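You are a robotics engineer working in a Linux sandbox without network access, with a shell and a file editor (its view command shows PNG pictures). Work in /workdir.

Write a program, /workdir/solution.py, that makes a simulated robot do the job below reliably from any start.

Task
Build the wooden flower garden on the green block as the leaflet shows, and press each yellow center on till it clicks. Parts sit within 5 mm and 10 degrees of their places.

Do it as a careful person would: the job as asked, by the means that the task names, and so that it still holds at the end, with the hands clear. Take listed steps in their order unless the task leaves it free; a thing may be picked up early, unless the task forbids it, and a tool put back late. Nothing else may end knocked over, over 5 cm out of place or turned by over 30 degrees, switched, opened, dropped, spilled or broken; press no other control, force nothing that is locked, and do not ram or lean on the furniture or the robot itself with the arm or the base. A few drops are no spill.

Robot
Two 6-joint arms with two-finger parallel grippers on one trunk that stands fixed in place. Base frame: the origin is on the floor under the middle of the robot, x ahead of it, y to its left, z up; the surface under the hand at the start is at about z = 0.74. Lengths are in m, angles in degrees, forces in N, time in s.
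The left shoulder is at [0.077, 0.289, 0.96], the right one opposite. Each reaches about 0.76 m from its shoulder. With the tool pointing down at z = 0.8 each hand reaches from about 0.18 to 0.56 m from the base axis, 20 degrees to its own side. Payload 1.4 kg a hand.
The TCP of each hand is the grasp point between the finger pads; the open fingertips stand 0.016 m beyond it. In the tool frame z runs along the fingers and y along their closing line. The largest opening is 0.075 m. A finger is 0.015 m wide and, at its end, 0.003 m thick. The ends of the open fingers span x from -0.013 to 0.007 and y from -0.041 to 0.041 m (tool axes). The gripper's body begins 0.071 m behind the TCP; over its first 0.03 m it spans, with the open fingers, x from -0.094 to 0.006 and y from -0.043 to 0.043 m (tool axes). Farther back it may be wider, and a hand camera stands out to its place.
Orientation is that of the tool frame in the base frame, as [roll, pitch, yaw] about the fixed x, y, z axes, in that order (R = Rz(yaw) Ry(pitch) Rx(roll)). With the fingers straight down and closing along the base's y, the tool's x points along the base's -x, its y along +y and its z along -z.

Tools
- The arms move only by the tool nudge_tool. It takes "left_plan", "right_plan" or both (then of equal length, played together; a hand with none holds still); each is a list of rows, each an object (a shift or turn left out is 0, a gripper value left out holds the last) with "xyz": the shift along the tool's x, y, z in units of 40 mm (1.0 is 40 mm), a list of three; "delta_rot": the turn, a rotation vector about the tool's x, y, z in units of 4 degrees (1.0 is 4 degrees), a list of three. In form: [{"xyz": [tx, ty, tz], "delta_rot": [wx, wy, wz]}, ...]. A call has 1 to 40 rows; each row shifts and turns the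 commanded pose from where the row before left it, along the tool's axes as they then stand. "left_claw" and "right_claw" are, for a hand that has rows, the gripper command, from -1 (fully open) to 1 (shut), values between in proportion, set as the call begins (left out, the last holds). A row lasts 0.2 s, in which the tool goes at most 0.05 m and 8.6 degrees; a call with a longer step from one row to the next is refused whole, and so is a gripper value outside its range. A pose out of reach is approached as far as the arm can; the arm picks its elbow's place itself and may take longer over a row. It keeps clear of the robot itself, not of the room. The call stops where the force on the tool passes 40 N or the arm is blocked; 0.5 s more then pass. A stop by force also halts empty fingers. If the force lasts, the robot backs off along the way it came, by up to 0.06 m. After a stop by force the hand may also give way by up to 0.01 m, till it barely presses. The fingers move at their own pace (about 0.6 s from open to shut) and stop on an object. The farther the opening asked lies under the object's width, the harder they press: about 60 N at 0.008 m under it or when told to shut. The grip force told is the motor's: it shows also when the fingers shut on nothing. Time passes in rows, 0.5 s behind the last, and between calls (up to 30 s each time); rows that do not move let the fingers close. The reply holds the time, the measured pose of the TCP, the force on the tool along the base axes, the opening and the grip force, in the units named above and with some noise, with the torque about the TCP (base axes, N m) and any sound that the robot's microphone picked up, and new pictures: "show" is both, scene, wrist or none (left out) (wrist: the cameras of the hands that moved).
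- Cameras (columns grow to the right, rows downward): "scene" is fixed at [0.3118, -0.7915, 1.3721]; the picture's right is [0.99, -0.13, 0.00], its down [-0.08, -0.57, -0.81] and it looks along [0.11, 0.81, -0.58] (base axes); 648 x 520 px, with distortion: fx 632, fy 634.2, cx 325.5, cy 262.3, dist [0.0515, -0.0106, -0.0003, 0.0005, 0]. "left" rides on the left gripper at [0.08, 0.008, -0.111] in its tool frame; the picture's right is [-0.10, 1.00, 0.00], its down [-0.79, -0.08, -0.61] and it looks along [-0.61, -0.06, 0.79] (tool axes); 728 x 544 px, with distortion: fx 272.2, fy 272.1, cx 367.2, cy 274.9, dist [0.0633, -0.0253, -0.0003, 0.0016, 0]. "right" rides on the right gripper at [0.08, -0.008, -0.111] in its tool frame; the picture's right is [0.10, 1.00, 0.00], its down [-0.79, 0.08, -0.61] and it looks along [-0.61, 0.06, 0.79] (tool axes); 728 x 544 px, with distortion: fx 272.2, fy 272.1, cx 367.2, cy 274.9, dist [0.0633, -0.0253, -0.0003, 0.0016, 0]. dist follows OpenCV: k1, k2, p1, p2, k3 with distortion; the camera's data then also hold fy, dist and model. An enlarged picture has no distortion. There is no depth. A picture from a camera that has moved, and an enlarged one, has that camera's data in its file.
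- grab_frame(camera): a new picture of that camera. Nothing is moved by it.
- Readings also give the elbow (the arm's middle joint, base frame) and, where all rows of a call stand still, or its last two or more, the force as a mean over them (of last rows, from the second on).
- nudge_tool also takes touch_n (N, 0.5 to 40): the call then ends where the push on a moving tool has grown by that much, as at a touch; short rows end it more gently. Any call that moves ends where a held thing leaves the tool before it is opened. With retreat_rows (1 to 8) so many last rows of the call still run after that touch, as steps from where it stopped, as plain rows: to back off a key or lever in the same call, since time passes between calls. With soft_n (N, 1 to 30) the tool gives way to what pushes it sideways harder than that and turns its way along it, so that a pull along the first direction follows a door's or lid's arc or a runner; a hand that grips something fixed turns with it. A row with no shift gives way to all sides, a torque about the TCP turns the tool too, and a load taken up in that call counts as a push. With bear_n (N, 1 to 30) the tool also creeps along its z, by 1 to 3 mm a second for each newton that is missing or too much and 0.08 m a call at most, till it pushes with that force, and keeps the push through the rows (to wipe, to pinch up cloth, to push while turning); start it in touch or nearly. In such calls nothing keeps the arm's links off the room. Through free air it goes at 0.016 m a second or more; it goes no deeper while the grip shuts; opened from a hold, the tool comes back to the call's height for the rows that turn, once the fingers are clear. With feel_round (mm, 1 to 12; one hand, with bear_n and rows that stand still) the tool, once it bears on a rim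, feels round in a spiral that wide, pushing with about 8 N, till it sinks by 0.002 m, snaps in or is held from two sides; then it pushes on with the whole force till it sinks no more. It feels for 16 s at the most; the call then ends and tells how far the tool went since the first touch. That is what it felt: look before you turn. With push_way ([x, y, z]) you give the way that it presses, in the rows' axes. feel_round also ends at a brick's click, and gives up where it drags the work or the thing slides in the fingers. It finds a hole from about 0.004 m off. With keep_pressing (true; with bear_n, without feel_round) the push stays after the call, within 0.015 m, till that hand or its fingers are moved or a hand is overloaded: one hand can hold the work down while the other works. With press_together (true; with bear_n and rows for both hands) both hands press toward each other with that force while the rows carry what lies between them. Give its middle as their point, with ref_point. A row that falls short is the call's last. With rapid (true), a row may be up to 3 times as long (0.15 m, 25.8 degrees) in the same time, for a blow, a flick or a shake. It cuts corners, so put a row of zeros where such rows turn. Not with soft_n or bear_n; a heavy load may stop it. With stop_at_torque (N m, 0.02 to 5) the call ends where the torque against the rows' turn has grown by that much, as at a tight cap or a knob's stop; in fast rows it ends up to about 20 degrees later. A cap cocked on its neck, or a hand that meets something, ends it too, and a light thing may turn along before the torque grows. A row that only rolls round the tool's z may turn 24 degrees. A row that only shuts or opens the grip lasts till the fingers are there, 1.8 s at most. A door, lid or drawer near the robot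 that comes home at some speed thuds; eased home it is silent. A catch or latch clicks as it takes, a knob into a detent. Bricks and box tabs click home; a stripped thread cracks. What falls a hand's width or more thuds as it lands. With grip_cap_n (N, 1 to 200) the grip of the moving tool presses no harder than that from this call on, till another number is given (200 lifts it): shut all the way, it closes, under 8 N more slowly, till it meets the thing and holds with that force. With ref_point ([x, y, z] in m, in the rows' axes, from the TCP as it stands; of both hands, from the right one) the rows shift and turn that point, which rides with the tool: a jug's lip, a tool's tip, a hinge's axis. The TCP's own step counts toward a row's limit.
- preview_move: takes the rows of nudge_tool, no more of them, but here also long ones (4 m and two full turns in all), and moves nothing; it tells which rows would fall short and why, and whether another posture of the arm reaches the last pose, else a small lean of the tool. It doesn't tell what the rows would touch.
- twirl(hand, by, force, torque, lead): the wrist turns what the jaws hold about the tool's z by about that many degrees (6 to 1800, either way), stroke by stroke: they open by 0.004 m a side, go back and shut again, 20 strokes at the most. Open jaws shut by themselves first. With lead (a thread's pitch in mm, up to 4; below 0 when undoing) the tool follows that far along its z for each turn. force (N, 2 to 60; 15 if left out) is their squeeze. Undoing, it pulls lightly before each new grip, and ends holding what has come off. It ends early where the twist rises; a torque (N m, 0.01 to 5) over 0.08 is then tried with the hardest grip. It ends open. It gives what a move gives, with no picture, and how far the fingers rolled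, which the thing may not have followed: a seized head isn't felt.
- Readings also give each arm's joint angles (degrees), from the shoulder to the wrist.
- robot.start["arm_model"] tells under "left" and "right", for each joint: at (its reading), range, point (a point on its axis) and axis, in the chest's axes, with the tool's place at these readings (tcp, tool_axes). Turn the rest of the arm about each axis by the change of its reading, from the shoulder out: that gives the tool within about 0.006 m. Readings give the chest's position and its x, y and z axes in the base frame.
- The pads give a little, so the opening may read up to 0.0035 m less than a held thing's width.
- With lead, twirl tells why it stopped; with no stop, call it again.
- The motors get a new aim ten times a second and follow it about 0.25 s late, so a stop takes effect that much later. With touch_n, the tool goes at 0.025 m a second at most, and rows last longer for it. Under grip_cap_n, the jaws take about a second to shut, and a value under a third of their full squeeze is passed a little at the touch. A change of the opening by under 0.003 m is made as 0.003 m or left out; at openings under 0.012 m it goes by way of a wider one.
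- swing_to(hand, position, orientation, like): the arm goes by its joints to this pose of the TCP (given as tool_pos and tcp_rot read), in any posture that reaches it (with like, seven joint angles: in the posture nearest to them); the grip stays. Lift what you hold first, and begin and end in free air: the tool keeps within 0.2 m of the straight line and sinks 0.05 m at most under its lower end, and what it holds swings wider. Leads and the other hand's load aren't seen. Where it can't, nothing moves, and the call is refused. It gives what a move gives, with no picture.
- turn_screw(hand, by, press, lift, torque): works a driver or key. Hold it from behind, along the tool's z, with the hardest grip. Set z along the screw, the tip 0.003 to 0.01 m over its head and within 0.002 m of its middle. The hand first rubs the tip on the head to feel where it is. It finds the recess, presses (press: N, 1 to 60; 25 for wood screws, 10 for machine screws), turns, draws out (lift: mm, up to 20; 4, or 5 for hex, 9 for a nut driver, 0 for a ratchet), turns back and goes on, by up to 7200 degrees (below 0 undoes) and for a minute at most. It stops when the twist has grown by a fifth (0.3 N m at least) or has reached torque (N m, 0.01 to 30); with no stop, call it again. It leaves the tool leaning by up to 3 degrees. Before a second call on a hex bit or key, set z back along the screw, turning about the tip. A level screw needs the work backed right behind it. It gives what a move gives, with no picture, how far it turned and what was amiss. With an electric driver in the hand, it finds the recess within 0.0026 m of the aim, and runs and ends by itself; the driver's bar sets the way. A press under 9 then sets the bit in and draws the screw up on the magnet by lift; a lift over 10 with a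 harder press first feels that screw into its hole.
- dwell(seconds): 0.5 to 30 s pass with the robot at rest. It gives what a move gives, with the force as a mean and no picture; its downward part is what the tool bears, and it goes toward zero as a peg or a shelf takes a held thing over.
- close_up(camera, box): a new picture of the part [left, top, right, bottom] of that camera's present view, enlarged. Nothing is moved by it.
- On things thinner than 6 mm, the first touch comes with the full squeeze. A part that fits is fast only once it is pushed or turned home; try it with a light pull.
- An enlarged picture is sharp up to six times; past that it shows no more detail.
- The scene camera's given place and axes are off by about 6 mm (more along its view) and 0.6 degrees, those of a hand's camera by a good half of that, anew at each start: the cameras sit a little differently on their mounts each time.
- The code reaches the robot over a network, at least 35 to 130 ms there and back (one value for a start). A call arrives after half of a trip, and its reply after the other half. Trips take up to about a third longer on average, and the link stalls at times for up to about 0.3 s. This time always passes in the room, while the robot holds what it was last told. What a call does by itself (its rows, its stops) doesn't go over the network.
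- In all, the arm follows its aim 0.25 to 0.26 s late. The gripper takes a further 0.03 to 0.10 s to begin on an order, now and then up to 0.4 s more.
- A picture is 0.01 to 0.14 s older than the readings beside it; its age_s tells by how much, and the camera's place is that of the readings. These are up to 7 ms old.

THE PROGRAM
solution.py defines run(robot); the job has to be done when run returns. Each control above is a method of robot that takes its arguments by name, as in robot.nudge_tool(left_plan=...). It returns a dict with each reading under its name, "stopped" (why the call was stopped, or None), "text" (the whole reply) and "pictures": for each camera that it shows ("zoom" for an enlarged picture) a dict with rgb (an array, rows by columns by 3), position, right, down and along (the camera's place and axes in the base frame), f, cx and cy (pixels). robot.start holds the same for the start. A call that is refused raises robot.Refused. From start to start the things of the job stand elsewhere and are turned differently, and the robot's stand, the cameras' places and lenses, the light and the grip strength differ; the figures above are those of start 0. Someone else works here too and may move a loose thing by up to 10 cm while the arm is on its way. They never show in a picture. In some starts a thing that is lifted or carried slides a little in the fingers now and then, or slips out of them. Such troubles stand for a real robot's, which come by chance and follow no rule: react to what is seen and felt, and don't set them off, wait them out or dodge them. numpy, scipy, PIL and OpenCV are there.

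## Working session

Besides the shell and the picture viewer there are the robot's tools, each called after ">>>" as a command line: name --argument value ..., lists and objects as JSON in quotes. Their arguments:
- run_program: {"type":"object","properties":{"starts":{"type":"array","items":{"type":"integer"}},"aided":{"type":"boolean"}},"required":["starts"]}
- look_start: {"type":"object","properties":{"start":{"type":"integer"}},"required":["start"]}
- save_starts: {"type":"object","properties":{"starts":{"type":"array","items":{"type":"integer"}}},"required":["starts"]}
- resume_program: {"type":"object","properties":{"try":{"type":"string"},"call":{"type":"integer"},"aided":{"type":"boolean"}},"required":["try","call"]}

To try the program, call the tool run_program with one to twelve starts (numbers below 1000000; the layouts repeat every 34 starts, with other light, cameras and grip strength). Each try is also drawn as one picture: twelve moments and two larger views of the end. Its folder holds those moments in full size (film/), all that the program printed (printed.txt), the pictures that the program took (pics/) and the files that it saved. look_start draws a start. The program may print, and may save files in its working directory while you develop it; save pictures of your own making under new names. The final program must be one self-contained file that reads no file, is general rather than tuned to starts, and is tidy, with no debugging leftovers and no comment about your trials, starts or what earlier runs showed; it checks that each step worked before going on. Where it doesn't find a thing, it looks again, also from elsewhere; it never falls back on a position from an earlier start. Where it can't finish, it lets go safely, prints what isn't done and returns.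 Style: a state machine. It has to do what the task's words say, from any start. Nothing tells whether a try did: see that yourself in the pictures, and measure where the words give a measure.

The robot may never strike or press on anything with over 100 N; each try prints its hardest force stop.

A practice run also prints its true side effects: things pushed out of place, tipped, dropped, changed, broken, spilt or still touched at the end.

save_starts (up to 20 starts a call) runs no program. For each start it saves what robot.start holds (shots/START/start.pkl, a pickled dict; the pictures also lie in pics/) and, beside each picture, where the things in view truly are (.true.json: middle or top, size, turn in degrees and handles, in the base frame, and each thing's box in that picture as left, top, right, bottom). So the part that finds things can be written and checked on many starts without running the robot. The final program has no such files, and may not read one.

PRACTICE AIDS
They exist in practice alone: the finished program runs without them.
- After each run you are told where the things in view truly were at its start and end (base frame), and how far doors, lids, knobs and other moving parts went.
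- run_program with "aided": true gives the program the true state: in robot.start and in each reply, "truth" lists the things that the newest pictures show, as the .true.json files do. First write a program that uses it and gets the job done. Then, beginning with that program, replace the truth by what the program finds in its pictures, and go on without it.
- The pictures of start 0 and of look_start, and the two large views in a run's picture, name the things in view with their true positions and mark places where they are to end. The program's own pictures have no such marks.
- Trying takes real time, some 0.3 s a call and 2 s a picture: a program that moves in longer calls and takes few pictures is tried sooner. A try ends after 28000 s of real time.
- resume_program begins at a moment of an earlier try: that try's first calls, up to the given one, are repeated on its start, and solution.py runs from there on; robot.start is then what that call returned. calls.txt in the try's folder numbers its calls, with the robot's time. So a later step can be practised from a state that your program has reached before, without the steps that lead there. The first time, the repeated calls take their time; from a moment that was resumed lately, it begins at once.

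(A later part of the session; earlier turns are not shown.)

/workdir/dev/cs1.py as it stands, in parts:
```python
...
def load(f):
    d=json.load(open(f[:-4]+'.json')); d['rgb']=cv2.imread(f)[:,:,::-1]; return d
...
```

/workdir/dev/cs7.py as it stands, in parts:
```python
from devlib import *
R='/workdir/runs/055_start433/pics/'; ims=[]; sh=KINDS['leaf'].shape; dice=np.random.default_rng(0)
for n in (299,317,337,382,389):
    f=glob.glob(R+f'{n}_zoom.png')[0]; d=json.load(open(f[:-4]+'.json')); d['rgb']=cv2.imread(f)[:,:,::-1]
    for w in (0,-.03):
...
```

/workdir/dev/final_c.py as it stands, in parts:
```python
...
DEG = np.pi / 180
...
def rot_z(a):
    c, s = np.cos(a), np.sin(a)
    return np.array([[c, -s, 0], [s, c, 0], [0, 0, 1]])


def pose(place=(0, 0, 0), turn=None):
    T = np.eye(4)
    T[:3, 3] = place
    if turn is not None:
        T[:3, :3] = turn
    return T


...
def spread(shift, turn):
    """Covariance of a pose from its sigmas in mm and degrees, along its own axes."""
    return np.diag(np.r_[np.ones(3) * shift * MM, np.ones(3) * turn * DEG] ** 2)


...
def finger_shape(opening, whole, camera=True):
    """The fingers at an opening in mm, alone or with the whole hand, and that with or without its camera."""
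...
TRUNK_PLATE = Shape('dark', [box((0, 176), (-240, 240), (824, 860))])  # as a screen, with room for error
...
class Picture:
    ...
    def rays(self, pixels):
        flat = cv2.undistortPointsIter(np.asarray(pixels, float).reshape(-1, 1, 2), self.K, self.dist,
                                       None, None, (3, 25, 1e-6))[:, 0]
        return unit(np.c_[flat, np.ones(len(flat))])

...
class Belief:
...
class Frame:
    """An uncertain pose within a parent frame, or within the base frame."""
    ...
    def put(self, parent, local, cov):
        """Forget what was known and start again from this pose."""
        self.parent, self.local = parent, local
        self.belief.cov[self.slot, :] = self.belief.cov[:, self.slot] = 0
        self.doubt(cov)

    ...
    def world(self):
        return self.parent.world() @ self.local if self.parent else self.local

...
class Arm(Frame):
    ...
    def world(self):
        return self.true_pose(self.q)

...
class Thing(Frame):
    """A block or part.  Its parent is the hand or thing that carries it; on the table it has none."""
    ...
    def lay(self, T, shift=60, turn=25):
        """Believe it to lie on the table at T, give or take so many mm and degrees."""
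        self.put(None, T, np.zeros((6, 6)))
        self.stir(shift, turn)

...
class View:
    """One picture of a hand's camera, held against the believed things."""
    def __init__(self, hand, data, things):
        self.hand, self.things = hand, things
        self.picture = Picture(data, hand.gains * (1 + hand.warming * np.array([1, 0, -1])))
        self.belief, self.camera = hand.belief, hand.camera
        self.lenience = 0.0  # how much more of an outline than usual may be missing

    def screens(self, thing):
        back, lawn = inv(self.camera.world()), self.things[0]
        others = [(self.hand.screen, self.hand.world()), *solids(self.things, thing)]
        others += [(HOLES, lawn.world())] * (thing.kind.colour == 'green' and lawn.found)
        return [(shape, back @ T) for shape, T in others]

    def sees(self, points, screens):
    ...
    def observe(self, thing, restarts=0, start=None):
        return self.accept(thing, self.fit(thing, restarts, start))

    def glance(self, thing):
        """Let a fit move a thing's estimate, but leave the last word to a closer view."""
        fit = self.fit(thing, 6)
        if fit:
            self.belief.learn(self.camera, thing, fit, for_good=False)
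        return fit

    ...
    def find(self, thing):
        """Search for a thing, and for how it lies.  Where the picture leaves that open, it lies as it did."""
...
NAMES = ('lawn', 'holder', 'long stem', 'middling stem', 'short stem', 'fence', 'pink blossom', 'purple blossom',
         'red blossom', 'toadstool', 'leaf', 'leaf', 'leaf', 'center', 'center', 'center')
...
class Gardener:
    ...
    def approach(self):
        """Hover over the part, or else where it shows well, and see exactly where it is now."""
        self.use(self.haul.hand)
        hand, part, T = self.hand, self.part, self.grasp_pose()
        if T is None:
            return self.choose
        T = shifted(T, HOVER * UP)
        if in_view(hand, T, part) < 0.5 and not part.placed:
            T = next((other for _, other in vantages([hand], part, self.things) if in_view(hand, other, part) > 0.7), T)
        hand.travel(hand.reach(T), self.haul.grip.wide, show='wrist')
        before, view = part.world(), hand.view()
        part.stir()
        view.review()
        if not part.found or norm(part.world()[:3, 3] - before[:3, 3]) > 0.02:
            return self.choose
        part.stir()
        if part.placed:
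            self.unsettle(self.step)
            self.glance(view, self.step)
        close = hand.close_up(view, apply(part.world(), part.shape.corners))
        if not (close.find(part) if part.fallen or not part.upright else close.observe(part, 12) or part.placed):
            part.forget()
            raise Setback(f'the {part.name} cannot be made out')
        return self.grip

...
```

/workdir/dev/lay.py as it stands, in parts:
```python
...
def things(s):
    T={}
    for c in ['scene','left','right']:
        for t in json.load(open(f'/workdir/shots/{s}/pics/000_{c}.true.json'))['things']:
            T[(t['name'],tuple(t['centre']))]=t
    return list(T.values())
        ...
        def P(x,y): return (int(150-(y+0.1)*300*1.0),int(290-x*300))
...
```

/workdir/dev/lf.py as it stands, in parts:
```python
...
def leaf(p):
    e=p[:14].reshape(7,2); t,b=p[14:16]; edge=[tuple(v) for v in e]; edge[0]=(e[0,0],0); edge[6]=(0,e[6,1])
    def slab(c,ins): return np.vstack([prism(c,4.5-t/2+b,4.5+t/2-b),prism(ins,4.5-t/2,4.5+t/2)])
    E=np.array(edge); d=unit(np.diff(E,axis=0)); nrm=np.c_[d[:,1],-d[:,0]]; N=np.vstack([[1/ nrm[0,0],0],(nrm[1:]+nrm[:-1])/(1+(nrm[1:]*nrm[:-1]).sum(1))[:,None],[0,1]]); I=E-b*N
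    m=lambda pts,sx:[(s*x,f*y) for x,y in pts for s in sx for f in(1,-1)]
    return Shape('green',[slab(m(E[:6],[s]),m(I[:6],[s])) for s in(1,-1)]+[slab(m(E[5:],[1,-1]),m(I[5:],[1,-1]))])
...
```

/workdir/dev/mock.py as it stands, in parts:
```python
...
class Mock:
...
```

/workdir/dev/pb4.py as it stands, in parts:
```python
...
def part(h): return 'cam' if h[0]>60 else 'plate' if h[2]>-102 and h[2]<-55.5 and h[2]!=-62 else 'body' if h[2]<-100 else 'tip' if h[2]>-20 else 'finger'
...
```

```bash
cd /workdir && export OMP_NUM_THREADS=1 && rm -rf dev/src_c && cp -r src dev/src_c && PYTHONPATH=. python3 - <<'E'
from dev.ed import *
sub(G,'''        self.lenience = 0.0  # how much more of an outline than usual may be missing
''','''        self.lenience = 0.0  # how much more of an outline than usual may be missing
        self.ignored = None  # a shape that is not taken to hide anything
''')
sub(G,'''        return [(shape, back @ T) for shape, T in others]
''','''        return [(shape, back @ T) for shape, T in others if shape is not self.ignored]
''')
sub(G,'''    def glance(self, thing):''','''    def make_out(self, thing):
        """Observe a thing from near.  It may well show where the trunk's plate is thought to hide it."""
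        for self.ignored in (None, TRUNK_PLATE):
            if self.observe(thing, 12):
                return True
        return False

    def glance(self, thing):''')
sub(J,'''else close.observe(part, 12) or part.placed):''','''else close.make_out(part) or part.placed):''')
E
diff dev/final_c.py <(cat src/*.py); awk 'length>120' src/*.py
cat > dev/cs8.py <<'E'
from devlib import *
import types
R='/workdir/runs/055_start433/pics/'
for n in (299,317,337,382,389,363,406):
    f=glob.glob(R+f'{n}_zoom.png')[0]; d=json.load(open(f[:-4]+'.json')); d['rgb']=cv2.imread(f)[:,:,::-1]; P=Picture(d); out=[]
    for new in (0,1):
        b=Belief(); things=[Thing(b,x) for x in NAMES]; leaf=things[10]; cam=Frame(b); cam.put(None,P.told,spread(1,.3))
        ray=P.told[:3,:3]@P.rays([[P.width/2,P.height/2]])[0]; c=P.told[:3,3]+ray*(.7445-P.told[2,3])/ray[2]  # the close-up is centred on the belief
        leaf.lay(pose([*c[:2],.74],rot_z(101*DEG)),3,4); leaf.eyes=[np.zeros(3)]
        hand=types.SimpleNamespace(belief=b,camera=cam,gains=np.ones(3),warming=0.,dice=np.random.default_rng(0),screen=finger_shape(75,True,False),world=lambda:pose([0,0,3.]))
        v=View(hand,d,things); out.append(bool(v.make_out(leaf) if new else v.observe(leaf,12)))
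    print(n,'before',out[0],'now',out[1],(leaf.world()[:2,3]*1000).round())
E
python3 dev/cs8.py; cat src/*.py > solution.py; timeout 70 python3 - <<'E'
import sys; sys.path.insert(0,'/workdir/dev')
import mock, runpy, os
os.makedirs('/tmp/mk',exist_ok=True); os.chdir('/tmp/mk')
S=runpy.run_path('/workdir/solution.py'); m=mock.Mock(2); g=S['Gardener'](m); st=g.survey
while sum(s.part is not None for s in g.steps)<2: st=st()
print('smoke test ok',m.n)
E
md5sum solution.py
```

```text
1002a1003
>         self.ignored = None  # a shape that is not taken to hide anything
1008c1009
<         return [(shape, back @ T) for shape, T in others]
---
>         return [(shape, back @ T) for shape, T in others if shape is not self.ignored]
1061a1063,1069
>     def make_out(self, thing):
>         """Observe a thing from near.  It may well show where the trunk's plate is thought to hide it."""
>         for self.ignored in (None, TRUNK_PLATE):
>             if self.observe(thing, 12):
>                 return True
>         return False
> 
1968c1976
<         if not (close.find(part) if part.fallen or not part.upright else close.observe(part, 12) or part.placed):
---
>         if not (close.find(part) if part.fallen or not part.upright else close.make_out(part) or part.placed):
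299 before False now True [ 181.00  156.00]
317 before False now True [ 180.00  156.00]
337 before True now True [ 179.00  156.00]
382 before True now True [ 180.00  157.00]
389 before True now True [ 180.00  157.00]
363 before False now False [ 180.00  154.00]
406 before False now False [ 180.00  155.00]
smoke test ok 39
0c9dc8bcdb377a6db5e399e2675b7a8e  solution.py
```

```bash
cd /workdir && export OMP_NUM_THREADS=1 && PYTHONPATH=. python3 - <<'E'
from dev.ed import *
sub(G,'''        """Observe a thing from near.  It may well show where the trunk's plate is thought to hide it."""
        for self.ignored in (None, TRUNK_PLATE):
            if self.observe(thing, 12):
''','''        """See from near how a thing lies.  It may well show where the trunk's plate is thought to hide it."""
        search = thing.fallen or not thing.upright
        for self.ignored in (None, TRUNK_PLATE):
            if self.find(thing) if search else self.observe(thing, 12):
''')
sub(J,'''        if not (close.find(part) if part.fallen or not part.upright else close.make_out(part) or part.placed):''','''        if not (close.make_out(part) or part.placed):''')
E
sed -i 's/for new in (0,1):/for new in (0,1,2,3):/; s/leaf.eyes=\[np.zeros(3)\]/leaf.eyes=[np.zeros(3)]; leaf.fallen=new>1/; s/v.make_out(leaf) if new else v.observe(leaf,12)/v.make_out(leaf) if new%2 else v.find(leaf) if new else v.observe(leaf,12)/; s/print(n,.before.*/print(n,"observe old,new",out[:2],"search old,new",out[2:])/' dev/cs8.py; python3 dev/cs8.py; awk 'length>120' src/*.py; cat src/*.py > solution.py; cp solution.py dev/final_d.py; timeout 80 python3 - <<'E'
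import sys; sys.path.insert(0,'/workdir/dev')
import mock, runpy, os
os.makedirs('/tmp/mk',exist_ok=True); os.chdir('/tmp/mk')
S=runpy.run_path('/workdir/solution.py'); m=mock.Mock(2); g=S['Gardener'](m); st=g.survey
while sum(s.part is not None for s in g.steps)<2: st=st()
print('smoke test ok',m.n)
E
diff dev/final_c.py solution.py; md5sum solution.py
```

```text
299 observe old,new [False, True] search old,new [False, True]
317 observe old,new [False, True] search old,new [False, True]
337 observe old,new [True, True] search old,new [False, True]
382 observe old,new [True, True] search old,new [True, True]
389 observe old,new [True, True] search old,new [True, True]
363 observe old,new [False, False] search old,new [False, False]
406 observe old,new [False, False] search old,new [False, False]
smoke test ok 39
1002a1003
>         self.ignored = None  # a shape that is not taken to hide anything
1008c1009
<         return [(shape, back @ T) for shape, T in others]
---
>         return [(shape, back @ T) for shape, T in others if shape is not self.ignored]
1061a1063,1070
>     def make_out(self, thing):
>         """See from near how a thing lies.  It may well show where the trunk's plate is thought to hide it."""
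>         search = thing.fallen or not thing.upright
>         for self.ignored in (None, TRUNK_PLATE):
>             if self.find(thing) if search else self.observe(thing, 12):
>                 return True
>         return False
> 
1968c1977
<         if not (close.find(part) if part.fallen or not part.upright else close.observe(part, 12) or part.placed):
---
>         if not (close.make_out(part) or part.placed):
0de379aeb210b2946c49c0afd2339874  solution.py
```

>>> run_program --starts '[433,435,436,437,438,439,440,441,442,443,467]'

```text
start 433: the program ran to its end; ended at 1043 s after 603 calls; force stops 0; side effects: none; picture: runs/056_start433/film.png
truly, at the start (base frame, m): lawn block middle [0.248, -0.202, 0.753], turned -88.0 degrees; short stem middle [0.281, -0.463, 0.797], turned 160.0 degrees; leaf pair middle [0.186, 0.162, 0.744], turned 101.0 degrees; pink blossom middle [0.269, 0.075, 0.744], turned 166.0 degrees; long stem middle [0.328, -0.48, 0.83], turned 160.0 degrees; leaf pair middle [0.405, -0.145, 0.744], turned 126.0 degrees; purple blossom middle [0.389, 0.05, 0.744], turned 158.0 degrees; middling stem middle [0.234, -0.446, 0.812], turned 160.0 degrees; leaf pair middle [0.445, -0.273, 0.744], turned -179.0 degrees; red blossom middle [0.415, -0.372, 0.744], turned 179.0 degrees; picket fence middle [0.272, -0.413, 0.776], turned 160.0 degrees; wooden toadstool middle [0.428, -0.466, 0.766], turned 176.0 degrees; flower center middle [0.475, -0.125, 0.748], turned -122.0 degrees; flower center middle [0.382, -0.044, 0.748], turned 79.0 degrees; flower center middle [0.487, -0.034, 0.748], turned 122.0 degrees; stem block middle [0.265, -0.434, 0.752], turned 160.0 degrees
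truly, at the end (base frame, m): lawn block middle [0.248, -0.202, 0.753], turned -88.0 degrees; short stem middle [0.273, -0.127, 0.799], turned -122.0 degrees; leaf pair middle [0.276, -0.201, 0.86], turned 91.0 degrees; pink blossom middle [0.273, -0.126, 0.837], turned 150.0 degrees; long stem middle [0.276, -0.201, 0.832], turned -119.0 degrees; leaf pair middle [0.277, -0.276, 0.825], turned 92.0 degrees; purple blossom middle [0.276, -0.201, 0.902], turned 91.0 degrees; middling stem middle [0.278, -0.276, 0.814], turned -162.0 degrees; leaf pair middle [0.273, -0.127, 0.795], turned 90.0 degrees; red blossom middle [0.278, -0.276, 0.867], turned -148.0 degrees; picket fence middle [0.211, -0.168, 0.778], turned -88.0 degrees; wooden toadstool middle [0.218, -0.279, 0.774], turned -52.0 degrees; flower center middle [0.278, -0.276, 0.881], turned -177.0 degrees; flower center middle [0.273, -0.127, 0.851], turned 132.0 degrees; flower center middle [0.276, -0.201, 0.916], turned 95.0 degrees; stem block middle [0.265, -0.433, 0.752], turned 160.0 degrees

start 435: the program ran to its end; ended at 725 s after 452 calls; force stops 0; side effects: none; picture: runs/056_start435/film.png
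truly, at the start (base frame, m): lawn block middle [0.331, -0.257, 0.753], turned -78.0 degrees; short stem middle [0.38, -0.528, 0.797], turned 176.0 degrees; leaf pair middle [0.288, -0.059, 0.744], turned 67.0 degrees; pink blossom middle [0.273, 0.098, 0.744], turned -79.0 degrees; long stem middle [0.43, -0.532, 0.83], turned 176.0 degrees; leaf pair middle [0.407, -0.022, 0.744], turned 149.0 degrees; purple blossom middle [0.486, -0.212, 0.744], turned 60.0 degrees; middling stem middle [0.33, -0.525, 0.812], turned 176.0 degrees; leaf pair middle [0.511, -0.446, 0.744], turned 123.0 degrees; red blossom middle [0.525, -0.016, 0.744], turned -77.0 degrees; picket fence middle [0.358, -0.483, 0.776], turned 176.0 degrees; wooden toadstool middle [0.504, -0.313, 0.766], turned -49.0 degrees; flower center middle [0.211, -0.279, 0.748], turned -121.0 degrees; flower center middle [0.193, -0.111, 0.748], turned -108.0 degrees; flower center middle [0.49, 0.065, 0.748], turned 166.0 degrees; stem block middle [0.356, -0.505, 0.752], turned 176.0 degrees
truly, at the end (base frame, m): lawn block middle [0.33, -0.257, 0.753], turned -78.0 degrees; short stem middle [0.343, -0.178, 0.799], turned -139.0 degrees; leaf pair middle [0.373, -0.325, 0.825], turned 102.0 degrees; pink blossom middle [0.343, -0.178, 0.837], turned -79.0 degrees; long stem middle [0.358, -0.252, 0.832], turned -136.0 degrees; leaf pair middle [0.343, -0.178, 0.795], turned 101.0 degrees; purple blossom middle [0.358, -0.252, 0.902], turned -18.0 degrees; middling stem middle [0.373, -0.325, 0.814], turned -169.0 degrees; leaf pair middle [0.358, -0.252, 0.86], turned 101.0 degrees; red blossom middle [0.373, -0.325, 0.867], turned -138.0 degrees; picket fence middle [0.289, -0.23, 0.778],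 turned -79.0 degrees; wooden toadstool middle [0.315, -0.338, 0.774], turned 41.0 degrees; flower center middle [0.358, -0.252, 0.916], turned 72.0 degrees; flower center middle [0.373, -0.325, 0.881], turned 133.0 degrees; flower center middle [0.343, -0.178, 0.851], turned 144.0 degrees; new pad middle [0.27, 0.29, 0.744], turned -180.0 degrees

start 436: the program ran to its end; ended at 892 s after 487 calls; force stops 0; side effects: none; picture: runs/056_start436/film.png
truly, at the start (base frame, m): lawn block middle [0.342, -0.078, 0.753], turned -82.0 degrees; short stem middle [0.361, -0.361, 0.797], turned -177.0 degrees; leaf pair middle [0.345, 0.248, 0.744], turned -24.0 degrees; pink blossom middle [0.336, 0.122, 0.744], turned -161.0 degrees; long stem middle [0.411, -0.358, 0.83], turned -177.0 degrees; leaf pair middle [0.484, 0.016, 0.744], turned -94.0 degrees; purple blossom middle [0.474, -0.064, 0.744], turned 79.0 degrees; middling stem middle [0.312, -0.363, 0.812], turned -177.0 degrees; leaf pair middle [0.555, 0.07, 0.744], turned 104.0 degrees; red blossom middle [0.473, -0.206, 0.744], turned 74.0 degrees; picket fence middle [0.335, -0.318, 0.776], turned -177.0 degrees; wooden toadstool middle [0.549, -0.324, 0.766], turned 170.0 degrees; flower center middle [0.335, -0.245, 0.748], turned -35.0 degrees; flower center middle [0.446, 0.197, 0.748], turned 162.0 degrees; flower center middle [0.429, 0.117, 0.748], turned -13.0 degrees; stem block middle [0.336, -0.34, 0.752], turned -177.0 degrees
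truly, at the end (base frame, m): lawn block middle [0.342, -0.078, 0.753], turned -82.0 degrees; short stem middle [0.36, 0.0, 0.799], turned -113.0 degrees; leaf pair middle [0.36, 0.0, 0.795], turned -82.0 degrees; pink blossom middle [0.36, 0.0, 0.837], turned -142.0 degrees; long stem middle [0.37, -0.074, 0.832], turned -125.0 degrees; leaf pair middle [0.38, -0.148, 0.825], turned -82.0 degrees; purple blossom middle [0.37, -0.074, 0.902], turned 98.0 degrees; middling stem middle [0.38, -0.149, 0.814], turned -143.0 degrees; leaf pair middle [0.37, -0.075, 0.86], turned 97.0 degrees; red blossom middle [0.38, -0.149, 0.867], turned -143.0 degrees; picket fence middle [0.302, -0.048, 0.778], turned -82.0 degrees; wooden toadstool middle [0.322, -0.157, 0.774], turned 112.0 degrees; flower center middle [0.37, -0.074, 0.916], turned 6.0 degrees; flower center middle [0.38, -0.149, 0.881], turned -141.0 degrees; flower center middle [0.36, 0.0, 0.851], turned -23.0 degrees; stem block middle [0.336, -0.34, 0.752], turned -177.0 degrees

start 437: the program ran to its end; ended at 1469 s after 806 calls; force stops 1, the hardest at 59 N; side effects: none; picture: runs/056_start437/film.png
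truly, at the start (base frame, m): lawn block middle [0.43, -0.125, 0.753], turned 91.0 degrees; short stem middle [0.536, -0.389, 0.797], turned 163.0 degrees; leaf pair middle [0.394, 0.26, 0.744], turned -49.0 degrees; pink blossom middle [0.51, 0.19, 0.744], turned 171.0 degrees; long stem middle [0.583, -0.404, 0.83], turned 163.0 degrees; leaf pair middle [0.567, 0.131, 0.744], turned 4.0 degrees; purple blossom middle [0.377, 0.159, 0.744], turned -170.0 degrees; middling stem middle [0.488, -0.375, 0.812], turned 163.0 degrees; leaf pair middle [0.538, -0.036, 0.744], turned -123.0 degrees; red blossom middle [0.614, -0.136, 0.744], turned 1.0 degrees; picket fence middle [0.525, -0.34, 0.776], turned 163.0 degrees; wooden toadstool middle [0.538, -0.228, 0.766], turned 73.0 degrees; flower center middle [0.338, 0.049, 0.748], turned 5.0 degrees; flower center middle [0.59, 0.047, 0.748], turned -72.0 degrees; flower center middle [0.385, 0.085, 0.748], turned -68.0 degrees; worn pad middle [0.4, 0.345, 0.744], turned -180.0 degrees
truly, at the end (base frame, m): lawn block middle [0.43, -0.124, 0.753], turned 91.0 degrees; short stem middle [0.403, -0.2, 0.799], turned 179.0 degrees; leaf pair middle [0.4, -0.05, 0.825], turned -88.0 degrees; pink blossom middle [0.403, -0.2, 0.837], turned 151.0 degrees; long stem middle [0.402, -0.125, 0.832], turned -154.0 degrees; leaf pair middle [0.401, -0.124, 0.86], turned -89.0 degrees; purple blossom middle [0.401, -0.125, 0.902], turned 151.0 degrees; middling stem middle [0.4, -0.05, 0.814], turned -176.0 degrees; leaf pair middle [0.403, -0.2, 0.795], turned -89.0 degrees; red blossom middle [0.401, -0.05, 0.867], turned 92.0 degrees; picket fence middle [0.465, -0.159, 0.778], turned -89.0 degrees; wooden toadstool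 middle [0.459, -0.048, 0.774], turned 129.0 degrees; flower center middle [0.403, -0.2, 0.851], turned -43.0 degrees; flower center middle [0.401, -0.125, 0.916], turned 54.0 degrees; flower center middle [0.4, -0.05, 0.881], turned -73.0 degrees; worn pad middle [0.4, 0.345, 0.744], turned -180.0 degrees

start 438: the program ran to its end; ended at 973 s after 637 calls; force stops 0; side effects: none; picture: runs/056_start438/film.png
truly, at the start (base frame, m): lawn block middle [0.307, -0.077, 0.753], turned -95.0 degrees; short stem middle [0.379, -0.329, 0.797], turned -177.0 degrees; leaf pair middle [0.274, 0.253, 0.744], turned 155.0 degrees; pink blossom middle [0.438, 0.218, 0.744], turned -80.0 degrees; long stem middle [0.429, -0.327, 0.83], turned -177.0 degrees; leaf pair middle [0.518, 0.175, 0.744], turned -114.0 degrees; purple blossom middle [0.488, -0.028, 0.744], turned -147.0 degrees; middling stem middle [0.329, -0.331, 0.812], turned -177.0 degrees; leaf pair middle [0.521, -0.176, 0.744], turned 171.0 degrees; red blossom middle [0.5, 0.065, 0.744], turned -53.0 degrees; picket fence middle [0.352, -0.286, 0.776], turned -177.0 degrees; wooden toadstool middle [0.424, -0.128, 0.766], turned -40.0 degrees; flower center middle [0.288, 0.078, 0.748], turned 8.0 degrees; flower center middle [0.449, 0.28, 0.748], turned 162.0 degrees; flower center middle [0.185, 0.046, 0.748], turned 106.0 degrees; stem block middle [0.353, -0.308, 0.752], turned -177.0 degrees
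truly, at the end (base frame, m): lawn block middle [0.307, -0.077, 0.753], turned -95.0 degrees; short stem middle [0.341, -0.004, 0.799], turned -124.0 degrees; leaf pair middle [0.329, -0.154, 0.825], turned 85.0 degrees; pink blossom middle [0.34, -0.004, 0.837], turned -95.0 degrees; long stem middle [0.335, -0.079, 0.832], turned -129.0 degrees; leaf pair middle [0.335, -0.079, 0.86], turned -96.0 degrees; purple blossom middle [0.335, -0.079, 0.902], turned -155.0 degrees; middling stem middle [0.328, -0.154, 0.814], turned -169.0 degrees; leaf pair middle [0.341, -0.004, 0.795], turned 86.0 degrees; red blossom middle [0.328, -0.154, 0.867], turned -35.0 degrees; picket fence middle [0.275, -0.039, 0.778], turned -95.0 degrees; wooden toadstool middle [0.269, -0.15, 0.774], turned -38.0 degrees; flower center middle [0.328, -0.154, 0.881], turned -50.0 degrees; flower center middle [0.335, -0.079, 0.916], turned 142.0 degrees; flower center middle [0.341, -0.004, 0.851], turned 131.0 degrees; stem block middle [0.353, -0.308, 0.752], turned -177.0 degrees

start 439: the program ran to its end; ended at 1183 s after 599 calls; force stops 0; side effects: none; picture: runs/056_start439/film.png
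truly, at the start (base frame, m): lawn block middle [0.282, -0.101, 0.753], turned -116.0 degrees; short stem middle [0.33, -0.348, 0.797], turned -164.0 degrees; leaf pair middle [0.218, 0.15, 0.744], turned -73.0 degrees; pink blossom middle [0.385, 0.145, 0.744], turned 75.0 degrees; long stem middle [0.378, -0.334, 0.83], turned -164.0 degrees; leaf pair middle [0.284, 0.209, 0.744], turned 109.0 degrees; purple blossom middle [0.292, 0.103, 0.744], turned -49.0 degrees; middling stem middle [0.282, -0.362, 0.812], turned -164.0 degrees; leaf pair middle [0.448, -0.122, 0.744], turned 0.0 degrees; red blossom middle [0.463, -0.001, 0.744], turned 59.0 degrees; picket fence middle [0.293, -0.312, 0.776], turned -164.0 degrees; wooden toadstool middle [0.416, -0.227, 0.766], turned 10.0 degrees; flower center middle [0.252, 0.274, 0.748], turned -171.0 degrees; flower center middle [0.432, 0.079, 0.748], turned 46.0 degrees; flower center middle [0.488, 0.177, 0.748], turned -62.0 degrees; stem block middle [0.3, -0.334, 0.752], turned -164.0 degrees
truly, at the end (base frame, m): lawn block middle [0.282, -0.101, 0.753], turned -116.0 degrees; short stem middle [0.34, -0.046, 0.799], turned -128.0 degrees; leaf pair middle [0.307, -0.113, 0.86], turned 64.0 degrees; pink blossom middle [0.341, -0.046, 0.837], turned 63.0 degrees; long stem middle [0.307, -0.113, 0.832], turned -130.0 degrees; leaf pair middle [0.274, -0.181, 0.825], turned 68.0 degrees; purple blossom middle [0.307, -0.113, 0.902], turned -56.0 degrees; middling stem middle [0.274, -0.181, 0.814], turned -127.0 degrees; leaf pair middle [0.34, -0.046, 0.795], turned -117.0 degrees; red blossom middle [0.274, -0.181, 0.867], turned 67.0 degrees; picket fence middle [0.266, -0.053, 0.778], turned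 -116.0 degrees; wooden toadstool middle [0.22, -0.155, 0.774], turned 131.0 degrees; flower center middle [0.307, -0.113, 0.916], turned -176.0 degrees; flower center middle [0.34, -0.046, 0.851], turned 33.0 degrees; flower center middle [0.274, -0.181, 0.881], turned -145.0 degrees; stem block middle [0.299, -0.333, 0.752], turned -163.0 degrees

start 440: the program ran to its end; ended at 859 s after 495 calls; force stops 0; side effects: none; picture: runs/056_start440/film.png
truly, at the start (base frame, m): lawn block middle [0.345, -0.172, 0.753], turned -86.0 degrees; short stem middle [0.432, -0.416, 0.797], turned -176.0 degrees; leaf pair middle [0.367, 0.045, 0.744], turned 12.0 degrees; pink blossom middle [0.337, 0.185, 0.744], turned -179.0 degrees; long stem middle [0.482, -0.412, 0.83], turned -176.0 degrees; leaf pair middle [0.47, -0.077, 0.744], turned 110.0 degrees; purple blossom middle [0.214, -0.01, 0.744], turned 85.0 degrees; middling stem middle [0.382, -0.42, 0.812], turned -176.0 degrees; leaf pair middle [0.345, -0.504, 0.744], turned 29.0 degrees; red blossom middle [0.497, 0.066, 0.744], turned -21.0 degrees; picket fence middle [0.404, -0.374, 0.776], turned -176.0 degrees; wooden toadstool middle [0.265, -0.338, 0.766], turned 67.0 degrees; flower center middle [0.222, -0.286, 0.748], turned 95.0 degrees; flower center middle [0.348, 0.126, 0.748], turned 126.0 degrees; flower center middle [0.492, -0.207, 0.748], turned -134.0 degrees; stem block middle [0.406, -0.396, 0.752], turned -176.0 degrees
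truly, at the end (base frame, m): lawn block middle [0.345, -0.173, 0.753], turned -86.0 degrees; short stem middle [0.368, -0.096, 0.799], turned -144.0 degrees; leaf pair middle [0.378, -0.246, 0.825], turned -86.0 degrees; pink blossom middle [0.367, -0.096, 0.837], turned -146.0 degrees; long stem middle [0.373, -0.17, 0.832], turned -145.0 degrees; leaf pair middle [0.374, -0.171, 0.86], turned 95.0 degrees; purple blossom middle [0.374, -0.171, 0.902], turned 154.0 degrees; middling stem middle [0.379, -0.246, 0.814], turned -160.0 degrees; leaf pair middle [0.368, -0.096, 0.795], turned 94.0 degrees; red blossom middle [0.379, -0.245, 0.867], turned 34.0 degrees; picket fence middle [0.307, -0.14, 0.778], turned -86.0 degrees; wooden toadstool middle [0.319, -0.251, 0.774], turned 86.0 degrees; flower center middle [0.379, -0.246, 0.881], turned 49.0 degrees; flower center middle [0.373, -0.171, 0.916], turned 111.0 degrees; flower center middle [0.368, -0.096, 0.851], turned -177.0 degrees; new pad middle [0.27, 0.34, 0.744], turned 180.0 degrees

start 441: the program ran to its end; ended at 936 s after 563 calls; force stops 0; side effects: none; picture: runs/056_start441/film.png
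truly, at the start (base frame, m): lawn block middle [0.314, -0.039, 0.753], turned -90.0 degrees; short stem middle [0.436, -0.309, 0.797], turned -174.0 degrees; leaf pair middle [0.412, 0.148, 0.744], turned 165.0 degrees; pink blossom middle [0.5, 0.28, 0.744], turned 96.0 degrees; long stem middle [0.485, -0.304, 0.83], turned -174.0 degrees; leaf pair middle [0.354, 0.221, 0.744], turned -110.0 degrees; purple blossom middle [0.548, 0.143, 0.744], turned -98.0 degrees; middling stem middle [0.386, -0.315, 0.812], turned -174.0 degrees; leaf pair middle [0.225, -0.197, 0.744], turned 175.0 degrees; red blossom middle [0.418, -0.023, 0.744], turned 162.0 degrees; picket fence middle [0.406, -0.268, 0.776], turned -174.0 degrees; wooden toadstool middle [0.338, -0.378, 0.766], turned 66.0 degrees; flower center middle [0.51, -0.01, 0.748], turned -3.0 degrees; flower center middle [0.443, 0.071, 0.748], turned 160.0 degrees; flower center middle [0.208, 0.024, 0.748], turned 27.0 degrees; stem block middle [0.408, -0.29, 0.752], turned -174.0 degrees
truly, at the end (base frame, m): lawn block middle [0.314, -0.039, 0.753], turned -90.0 degrees; short stem middle [0.341, 0.036, 0.799], turned -149.0 degrees; leaf pair middle [0.342, -0.115, 0.825], turned 91.0 degrees; pink blossom middle [0.341, 0.036, 0.837], turned 30.0 degrees; long stem middle [0.342, -0.039, 0.832], turned -131.0 degrees; leaf pair middle [0.341, 0.036, 0.795], turned -90.0 degrees; purple blossom middle [0.342, -0.039, 0.902], turned -150.0 degrees; middling stem middle [0.342, -0.114, 0.814], turned -144.0 degrees; leaf pair middle [0.342, -0.039, 0.86], turned -89.0 degrees; red blossom middle [0.342, -0.115, 0.867], turned 151.0 degrees; picket fence middle [0.279, -0.004, 0.778], turned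 -90.0 degrees; wooden toadstool middle [0.283, -0.116, 0.774], turned 166.0 degrees; flower center middle [0.342, -0.114, 0.881], turned -28.0 degrees; flower center middle [0.341, 0.036, 0.851], turned -165.0 degrees; flower center middle [0.342, -0.039, 0.916], turned -17.0 degrees; worn pad middle [0.25, 0.395, 0.744], turned -180.0 degrees

start 442: the program ran to its end; ended at 968 s after 550 calls; force stops 0; side effects: none; picture: runs/056_start442/film.png
truly, at the start (base frame, m): lawn block middle [0.384, -0.113, 0.753], turned -87.0 degrees; short stem middle [0.4, -0.345, 0.797], turned -149.0 degrees; leaf pair middle [0.567, 0.13, 0.744], turned 92.0 degrees; pink blossom middle [0.516, 0.21, 0.744], turned -164.0 degrees; long stem middle [0.443, -0.319, 0.83], turned -149.0 degrees; leaf pair middle [0.378, 0.168, 0.744], turned 109.0 degrees; purple blossom middle [0.292, 0.086, 0.744], turned -86.0 degrees; middling stem middle [0.358, -0.371, 0.812], turned -149.0 degrees; leaf pair middle [0.558, -0.055, 0.744], turned 23.0 degrees; red blossom middle [0.527, -0.13, 0.744], turned 14.0 degrees; picket fence middle [0.356, -0.321, 0.776], turned -149.0 degrees; wooden toadstool middle [0.552, -0.23, 0.766], turned -2.0 degrees; flower center middle [0.268, -0.034, 0.748], turned 86.0 degrees; flower center middle [0.497, -0.029, 0.748], turned 60.0 degrees; flower center middle [0.324, 0.145, 0.748], turned 16.0 degrees; stem block middle [0.367, -0.34, 0.752], turned -149.0 degrees
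truly, at the end (base frame, m): lawn block middle [0.384, -0.113, 0.753], turned -87.0 degrees; short stem middle [0.408, -0.036, 0.799], turned -119.0 degrees; leaf pair middle [0.412, -0.111, 0.86], turned 93.0 degrees; pink blossom middle [0.408, -0.037, 0.837], turned 153.0 degrees; long stem middle [0.412, -0.111, 0.832], turned -120.0 degrees; leaf pair middle [0.408, -0.036, 0.795], turned 93.0 degrees; purple blossom middle [0.412, -0.111, 0.902], turned -147.0 degrees; middling stem middle [0.415, -0.186, 0.814], turned -133.0 degrees; leaf pair middle [0.415, -0.185, 0.825], turned 93.0 degrees; red blossom middle [0.415, -0.186, 0.867], turned -27.0 degrees; picket fence middle [0.347, -0.079, 0.778], turned -87.0 degrees; wooden toadstool middle [0.357, -0.19, 0.774], turned -19.0 degrees; flower center middle [0.412, -0.111, 0.916], turned -176.0 degrees; flower center middle [0.415, -0.186, 0.881], turned -8.0 degrees; flower center middle [0.408, -0.036, 0.851], turned -43.0 degrees; worn pad middle [0.3, 0.345, 0.744], turned 180.0 degrees

start 443: the program ran to its end; ended at 829 s after 507 calls; force stops 0; side effects: none; picture: runs/056_start443/film.png
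truly, at the start (base frame, m): lawn block middle [0.247, -0.252, 0.753], turned -100.0 degrees; short stem middle [0.252, -0.463, 0.797], turned -177.0 degrees; leaf pair middle [0.247, 0.077, 0.744], turned 99.0 degrees; pink blossom middle [0.421, -0.214, 0.744], turned 60.0 degrees; long stem middle [0.302, -0.461, 0.83], turned -177.0 degrees; leaf pair middle [0.357, -0.045, 0.744], turned 151.0 degrees; purple blossom middle [0.325, 0.063, 0.744], turned 17.0 degrees; middling stem middle [0.202, -0.466, 0.812], turned -177.0 degrees; leaf pair middle [0.191, -0.544, 0.744], turned 122.0 degrees; red blossom middle [0.236, -0.066, 0.744], turned -81.0 degrees; picket fence middle [0.225, -0.421, 0.776], turned -177.0 degrees; wooden toadstool middle [0.365, -0.446, 0.766], turned 102.0 degrees; flower center middle [0.356, -0.215, 0.748], turned -159.0 degrees; flower center middle [0.29, 0.003, 0.748], turned -141.0 degrees; flower center middle [0.436, -0.301, 0.748], turned 150.0 degrees; stem block middle [0.226, -0.443, 0.752], turned -177.0 degrees
truly, at the end (base frame, m): lawn block middle [0.247, -0.252, 0.753], turned -100.0 degrees; short stem middle [0.288, -0.184, 0.799], turned -102.0 degrees; leaf pair middle [0.288, -0.183, 0.795], turned 78.0 degrees; pink blossom middle [0.288, -0.184, 0.837], turned 18.0 degrees; long stem middle [0.274, -0.257, 0.832], turned -86.0 degrees; leaf pair middle [0.261, -0.33, 0.825], turned 78.0 degrees; purple blossom middle [0.274, -0.257, 0.902], turned -40.0 degrees; middling stem middle [0.261, -0.331, 0.814], turned 154.0 degrees; leaf pair middle [0.274, -0.258, 0.86], turned 80.0 degrees; red blossom middle [0.261, -0.33, 0.867], turned -161.0 degrees; picket fence middle [0.219, -0.211, 0.778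], turned -100.0 degrees; wooden toadstool middle [0.203, -0.321, 0.774], turned -13.0 degrees; flower center middle [0.261, -0.33, 0.881], turned -97.0 degrees; flower center middle [0.288, -0.184, 0.851], turned -151.0 degrees; flower center middle [0.274, -0.257, 0.916], turned 95.0 degrees; stem block middle [0.226, -0.443, 0.752], turned -177.0 degrees

start 467: the program ran to its end; ended at 864 s after 547 calls; force stops 0; side effects: none; picture: runs/056_start467/film.png
truly, at the start (base frame, m): lawn block middle [0.248, -0.202, 0.753], turned -88.0 degrees; short stem middle [0.281, -0.463, 0.797], turned 160.0 degrees; leaf pair middle [0.186, 0.162, 0.744], turned 101.0 degrees; pink blossom middle [0.269, 0.075, 0.744], turned 166.0 degrees; long stem middle [0.328, -0.48, 0.83], turned 160.0 degrees; leaf pair middle [0.405, -0.145, 0.744], turned 126.0 degrees; purple blossom middle [0.389, 0.05, 0.744], turned 158.0 degrees; middling stem middle [0.234, -0.446, 0.812], turned 160.0 degrees; leaf pair middle [0.445, -0.273, 0.744], turned -179.0 degrees; red blossom middle [0.415, -0.372, 0.744], turned 179.0 degrees; picket fence middle [0.272, -0.413, 0.776], turned 160.0 degrees; wooden toadstool middle [0.428, -0.466, 0.766], turned 176.0 degrees; flower center middle [0.475, -0.125, 0.748], turned -122.0 degrees; flower center middle [0.382, -0.044, 0.748], turned 79.0 degrees; flower center middle [0.487, -0.034, 0.748], turned 122.0 degrees; stem block middle [0.265, -0.434, 0.752], turned 160.0 degrees
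truly, at the end (base frame, m): lawn block middle [0.248, -0.202, 0.753], turned -88.0 degrees; short stem middle [0.274, -0.127, 0.799], turned -119.0 degrees; leaf pair middle [0.276, -0.201, 0.86], turned 91.0 degrees; pink blossom middle [0.273, -0.127, 0.837], turned 152.0 degrees; long stem middle [0.276, -0.201, 0.832], turned -119.0 degrees; leaf pair middle [0.274, -0.126, 0.795], turned 92.0 degrees; purple blossom middle [0.276, -0.201, 0.902], turned 91.0 degrees; middling stem middle [0.278, -0.276, 0.814], turned -163.0 degrees; leaf pair middle [0.277, -0.276, 0.825], turned 91.0 degrees; red blossom middle [0.278, -0.276, 0.867], turned -148.0 degrees; picket fence middle [0.212, -0.169, 0.778], turned -89.0 degrees; wooden toadstool middle [0.219, -0.279, 0.774], turned -58.0 degrees; flower center middle [0.278, -0.276, 0.881], turned -166.0 degrees; flower center middle [0.274, -0.127, 0.851], turned 137.0 degrees; flower center middle [0.276, -0.201, 0.916], turned 92.0 degrees; stem block middle [0.265, -0.434, 0.752], turned 160.0 degrees
```

```bash
cd /workdir && md5sum solution.py dev/final_d.py && for d in runs/056_*; do echo "$d calls=$(wc -l < $d/calls.txt) swing=$(grep -c swing_to $d/calls.txt) printed=$(wc -c < $d/printed.txt)"; done; ls runs/056_start437; grep -n swing_to runs/056_start437/calls.txt | cut -c1-200; grep -n -i -E "stop|force" runs/056_start437/calls.txt | cut -c1-200 | head
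```

```text
0de379aeb210b2946c49c0afd2339874  solution.py
0de379aeb210b2946c49c0afd2339874  dev/final_d.py
runs/056_start433 calls=601 swing=4 printed=0
runs/056_start435 calls=452 swing=0 printed=0
runs/056_start436 calls=487 swing=0 printed=0
runs/056_start437 calls=806 swing=2 printed=0
runs/056_start438 calls=637 swing=0 printed=0
runs/056_start439 calls=599 swing=1 printed=0
runs/056_start440 calls=495 swing=0 printed=0
runs/056_start441 calls=563 swing=0 printed=0
runs/056_start442 calls=550 swing=1 printed=0
runs/056_start443 calls=507 swing=0 printed=0
runs/056_start467 calls=547 swing=0 printed=0
calls.txt
film
film.png
pics
printed.txt
solution.py
717:717 1316.0 s swing_to
724:724 1331.1 s swing_to
```

```bash
cd /workdir && cat dev/mont.py; ls runs/056_start437/film; ls runs/056_start437/pics | wc -l; head -5 runs/056_start437/calls.txt | cut -c1-250
```

```text
import sys, glob
from PIL import Image, ImageDraw
run=sys.argv[1]; W=int(sys.argv[2]); names=sys.argv[3:]
fs=[glob.glob(f'runs/{run}/pics/{int(n):03d}_*.png')[0] for n in names]
w=1500//W; h=w*3//4
im=Image.new('RGB',(w*W,h*((len(fs)+W-1)//W)))
for k,f in enumerate(fs):
    t=Image.open(f).convert('RGB').resize((w,h)); ImageDraw.Draw(t).text((4,4),f.split('/')[-1],fill=(255,255,0)); im.paste(t,(k%W*w,k//W*h))
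im.save('dev/t1.png')
00_0s.png
01_55s.png
02_83s.png
03_147s.png
04_236s.png
05_380s.png
06_476s.png
07_656s.png
08_903s.png
09_1175s.png
10_1304s.png
11_1469s.png
594
1 3.1 s nudge_tool
2 7.5 s nudge_tool
3 18.0 s nudge_tool
4 20.6 s nudge_tool
5 24.2 s nudge_tool
```

View /workdir/runs/056_start437/film.png

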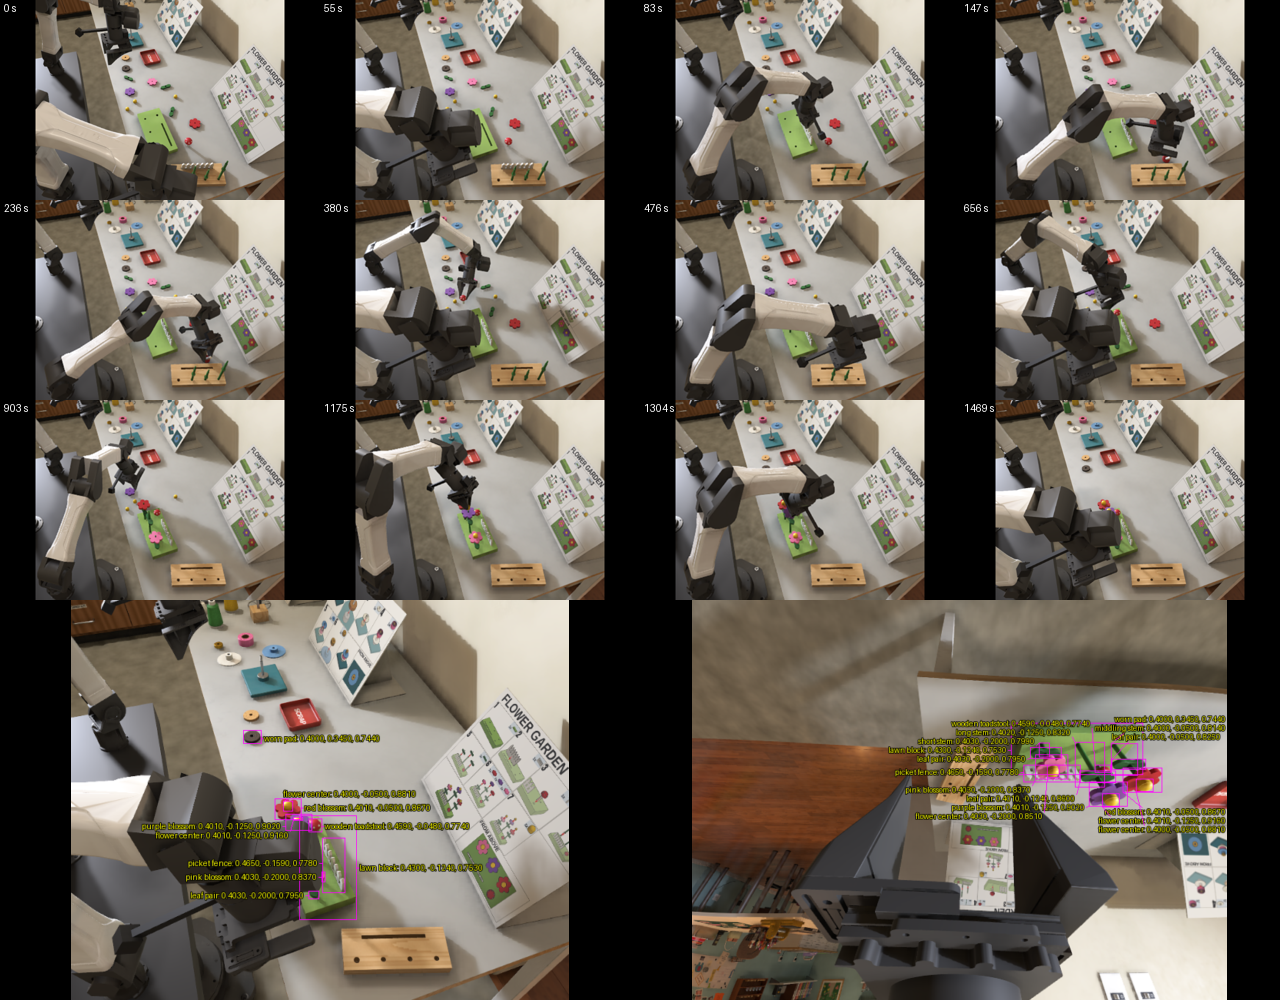

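```bash
cd /workdir && grep -n "swing_to" solution.py; python3 - <<'E'
from PIL import Image
import glob
for d in sorted(glob.glob('runs/056_*')):
    print(d, Image.open(d+'/film.png').size)
E
sed -n 705,730p runs/056_start437/calls.txt; ls runs/056_start437/pics | tail -70 | grep png | tr '\n' ' '
```

```text
772:        self.read(self.robot.swing_to(hand=name, position=reply[name + '_tool_pos'],
runs/056_start433 (1280, 1000)
runs/056_start435 (1280, 1000)
runs/056_start436 (1280, 1000)
runs/056_start437 (1280, 1000)
runs/056_start438 (1280, 1000)
runs/056_start439 (1280, 1000)
runs/056_start440 (1280, 1000)
runs/056_start441 (1280, 1000)
runs/056_start442 (1280, 1000)
runs/056_start443 (1280, 1000)
runs/056_start467 (1280, 1000)
705 1299.3 s nudge_tool
706 1300.7 s nudge_tool
707 1302.2 s nudge_tool
708 1303.6 s nudge_tool
709 1305.2 s nudge_tool
710 1306.7 s nudge_tool
711 1308.5 s nudge_tool
712 1309.5 s nudge_tool
713 1311.0 s nudge_tool
714 1312.2 s nudge_tool
715 1313.2 s nudge_tool
716 1315.1 s nudge_tool
717 1316.0 s swing_to
718 1317.3 s nudge_tool
719 1319.0 s close_up
720 1322.8 s nudge_tool
721 1327.1 s nudge_tool
722 1328.6 s nudge_tool
723 1329.6 s nudge_tool
724 1331.1 s swing_to
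725 1333.0 s nudge_tool
726 1333.4 s close_up
727 1336.8 s nudge_tool
728 1338.0 s nudge_tool
729 1340.1 s nudge_tool
730 1340.2 s grab_frame
769_right.png 770_zoom.png 776_right.png 777_zoom.png 781_right.png 784_right.png 785_zoom.png 790_right.png 791_zoom.png 798_right.png 799_zoom.png 802_right.png 803_zoom.png 822_right.png 823_zoom.png 828_right.png 829_zoom.png 830_right.png 831_zoom.png 834_right.png 836_right.png 839_right.png 840_zoom.png 844_right.png 845_zoom.png 846_right.png 847_zoom.png 848_right.png 849_zoom.png 850_right.png 851_zoom.png 854_left.png 855_zoom.png 857_right.png 858_zoom.png 
```

```bash
cd /workdir && sed -n 755,780p solution.py; python3 - <<'E'
from PIL import Image, ImageDraw
import glob
ds=[d for d in sorted(glob.glob('runs/056_*')) if '437' not in d]
for part,(a,b) in enumerate(((0,5),(5,10))):
    im=Image.new('RGB',(1280,400*5))
    for k,d in enumerate(ds[a:b]):
        t=Image.open(d+'/film.png').convert('RGB').crop((0,600,1280,1000))
        ImageDraw.Draw(t).text((4,4),d[-3:],fill=(255,255,0))
        im.paste(t,(0,400*k))
    im.save(f'dev/ends{part}.png')
E
```

```text
        """Take the commanded pose through the aims, one row each.  False if that was cut short."""
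        aims = list(aims) + [aims[-1] if len(aims) else self.aim] * still
        for first in range(0, len(aims), 40):
            rows = []
            for aim in aims[first:first + 40]:
                step = pose_twist(inv(self.aim) @ aim)
                rows.append({'xyz': (step[:3] / 0.04).tolist(), 'delta_rot': (step[3:] / (4 * DEG)).tolist()})
                self.aim = aim
            self.read(self.robot.nudge_tool(**{self.name + '_plan': rows}, **options))
            if self.reply['stopped'] or 'out of reach' in self.reply['text']:
                self.aim, self.adrift = self.told, True
                return False
        return True

    def resync(self):
        """A stop leaves the commanded pose unknown; this sets it anew.  Free air only."""
        told, reply, name = self.told, self.reply, self.name
        self.read(self.robot.swing_to(hand=name, position=reply[name + '_tool_pos'],
                                      orientation=reply[name + '_tcp_rot'], like=reply[name + '_joint angles']))
        self.aim = told

    def follow(self, path, stride, free, **options):
        """Go through joint postures.  Each command leads by its joint's lag, which is learnt in free air."""
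        here, command = self.q, inverse(self.aim, self.side)
        command, aims = here if command is None else command, [self.aim]
        for goal in path:
```

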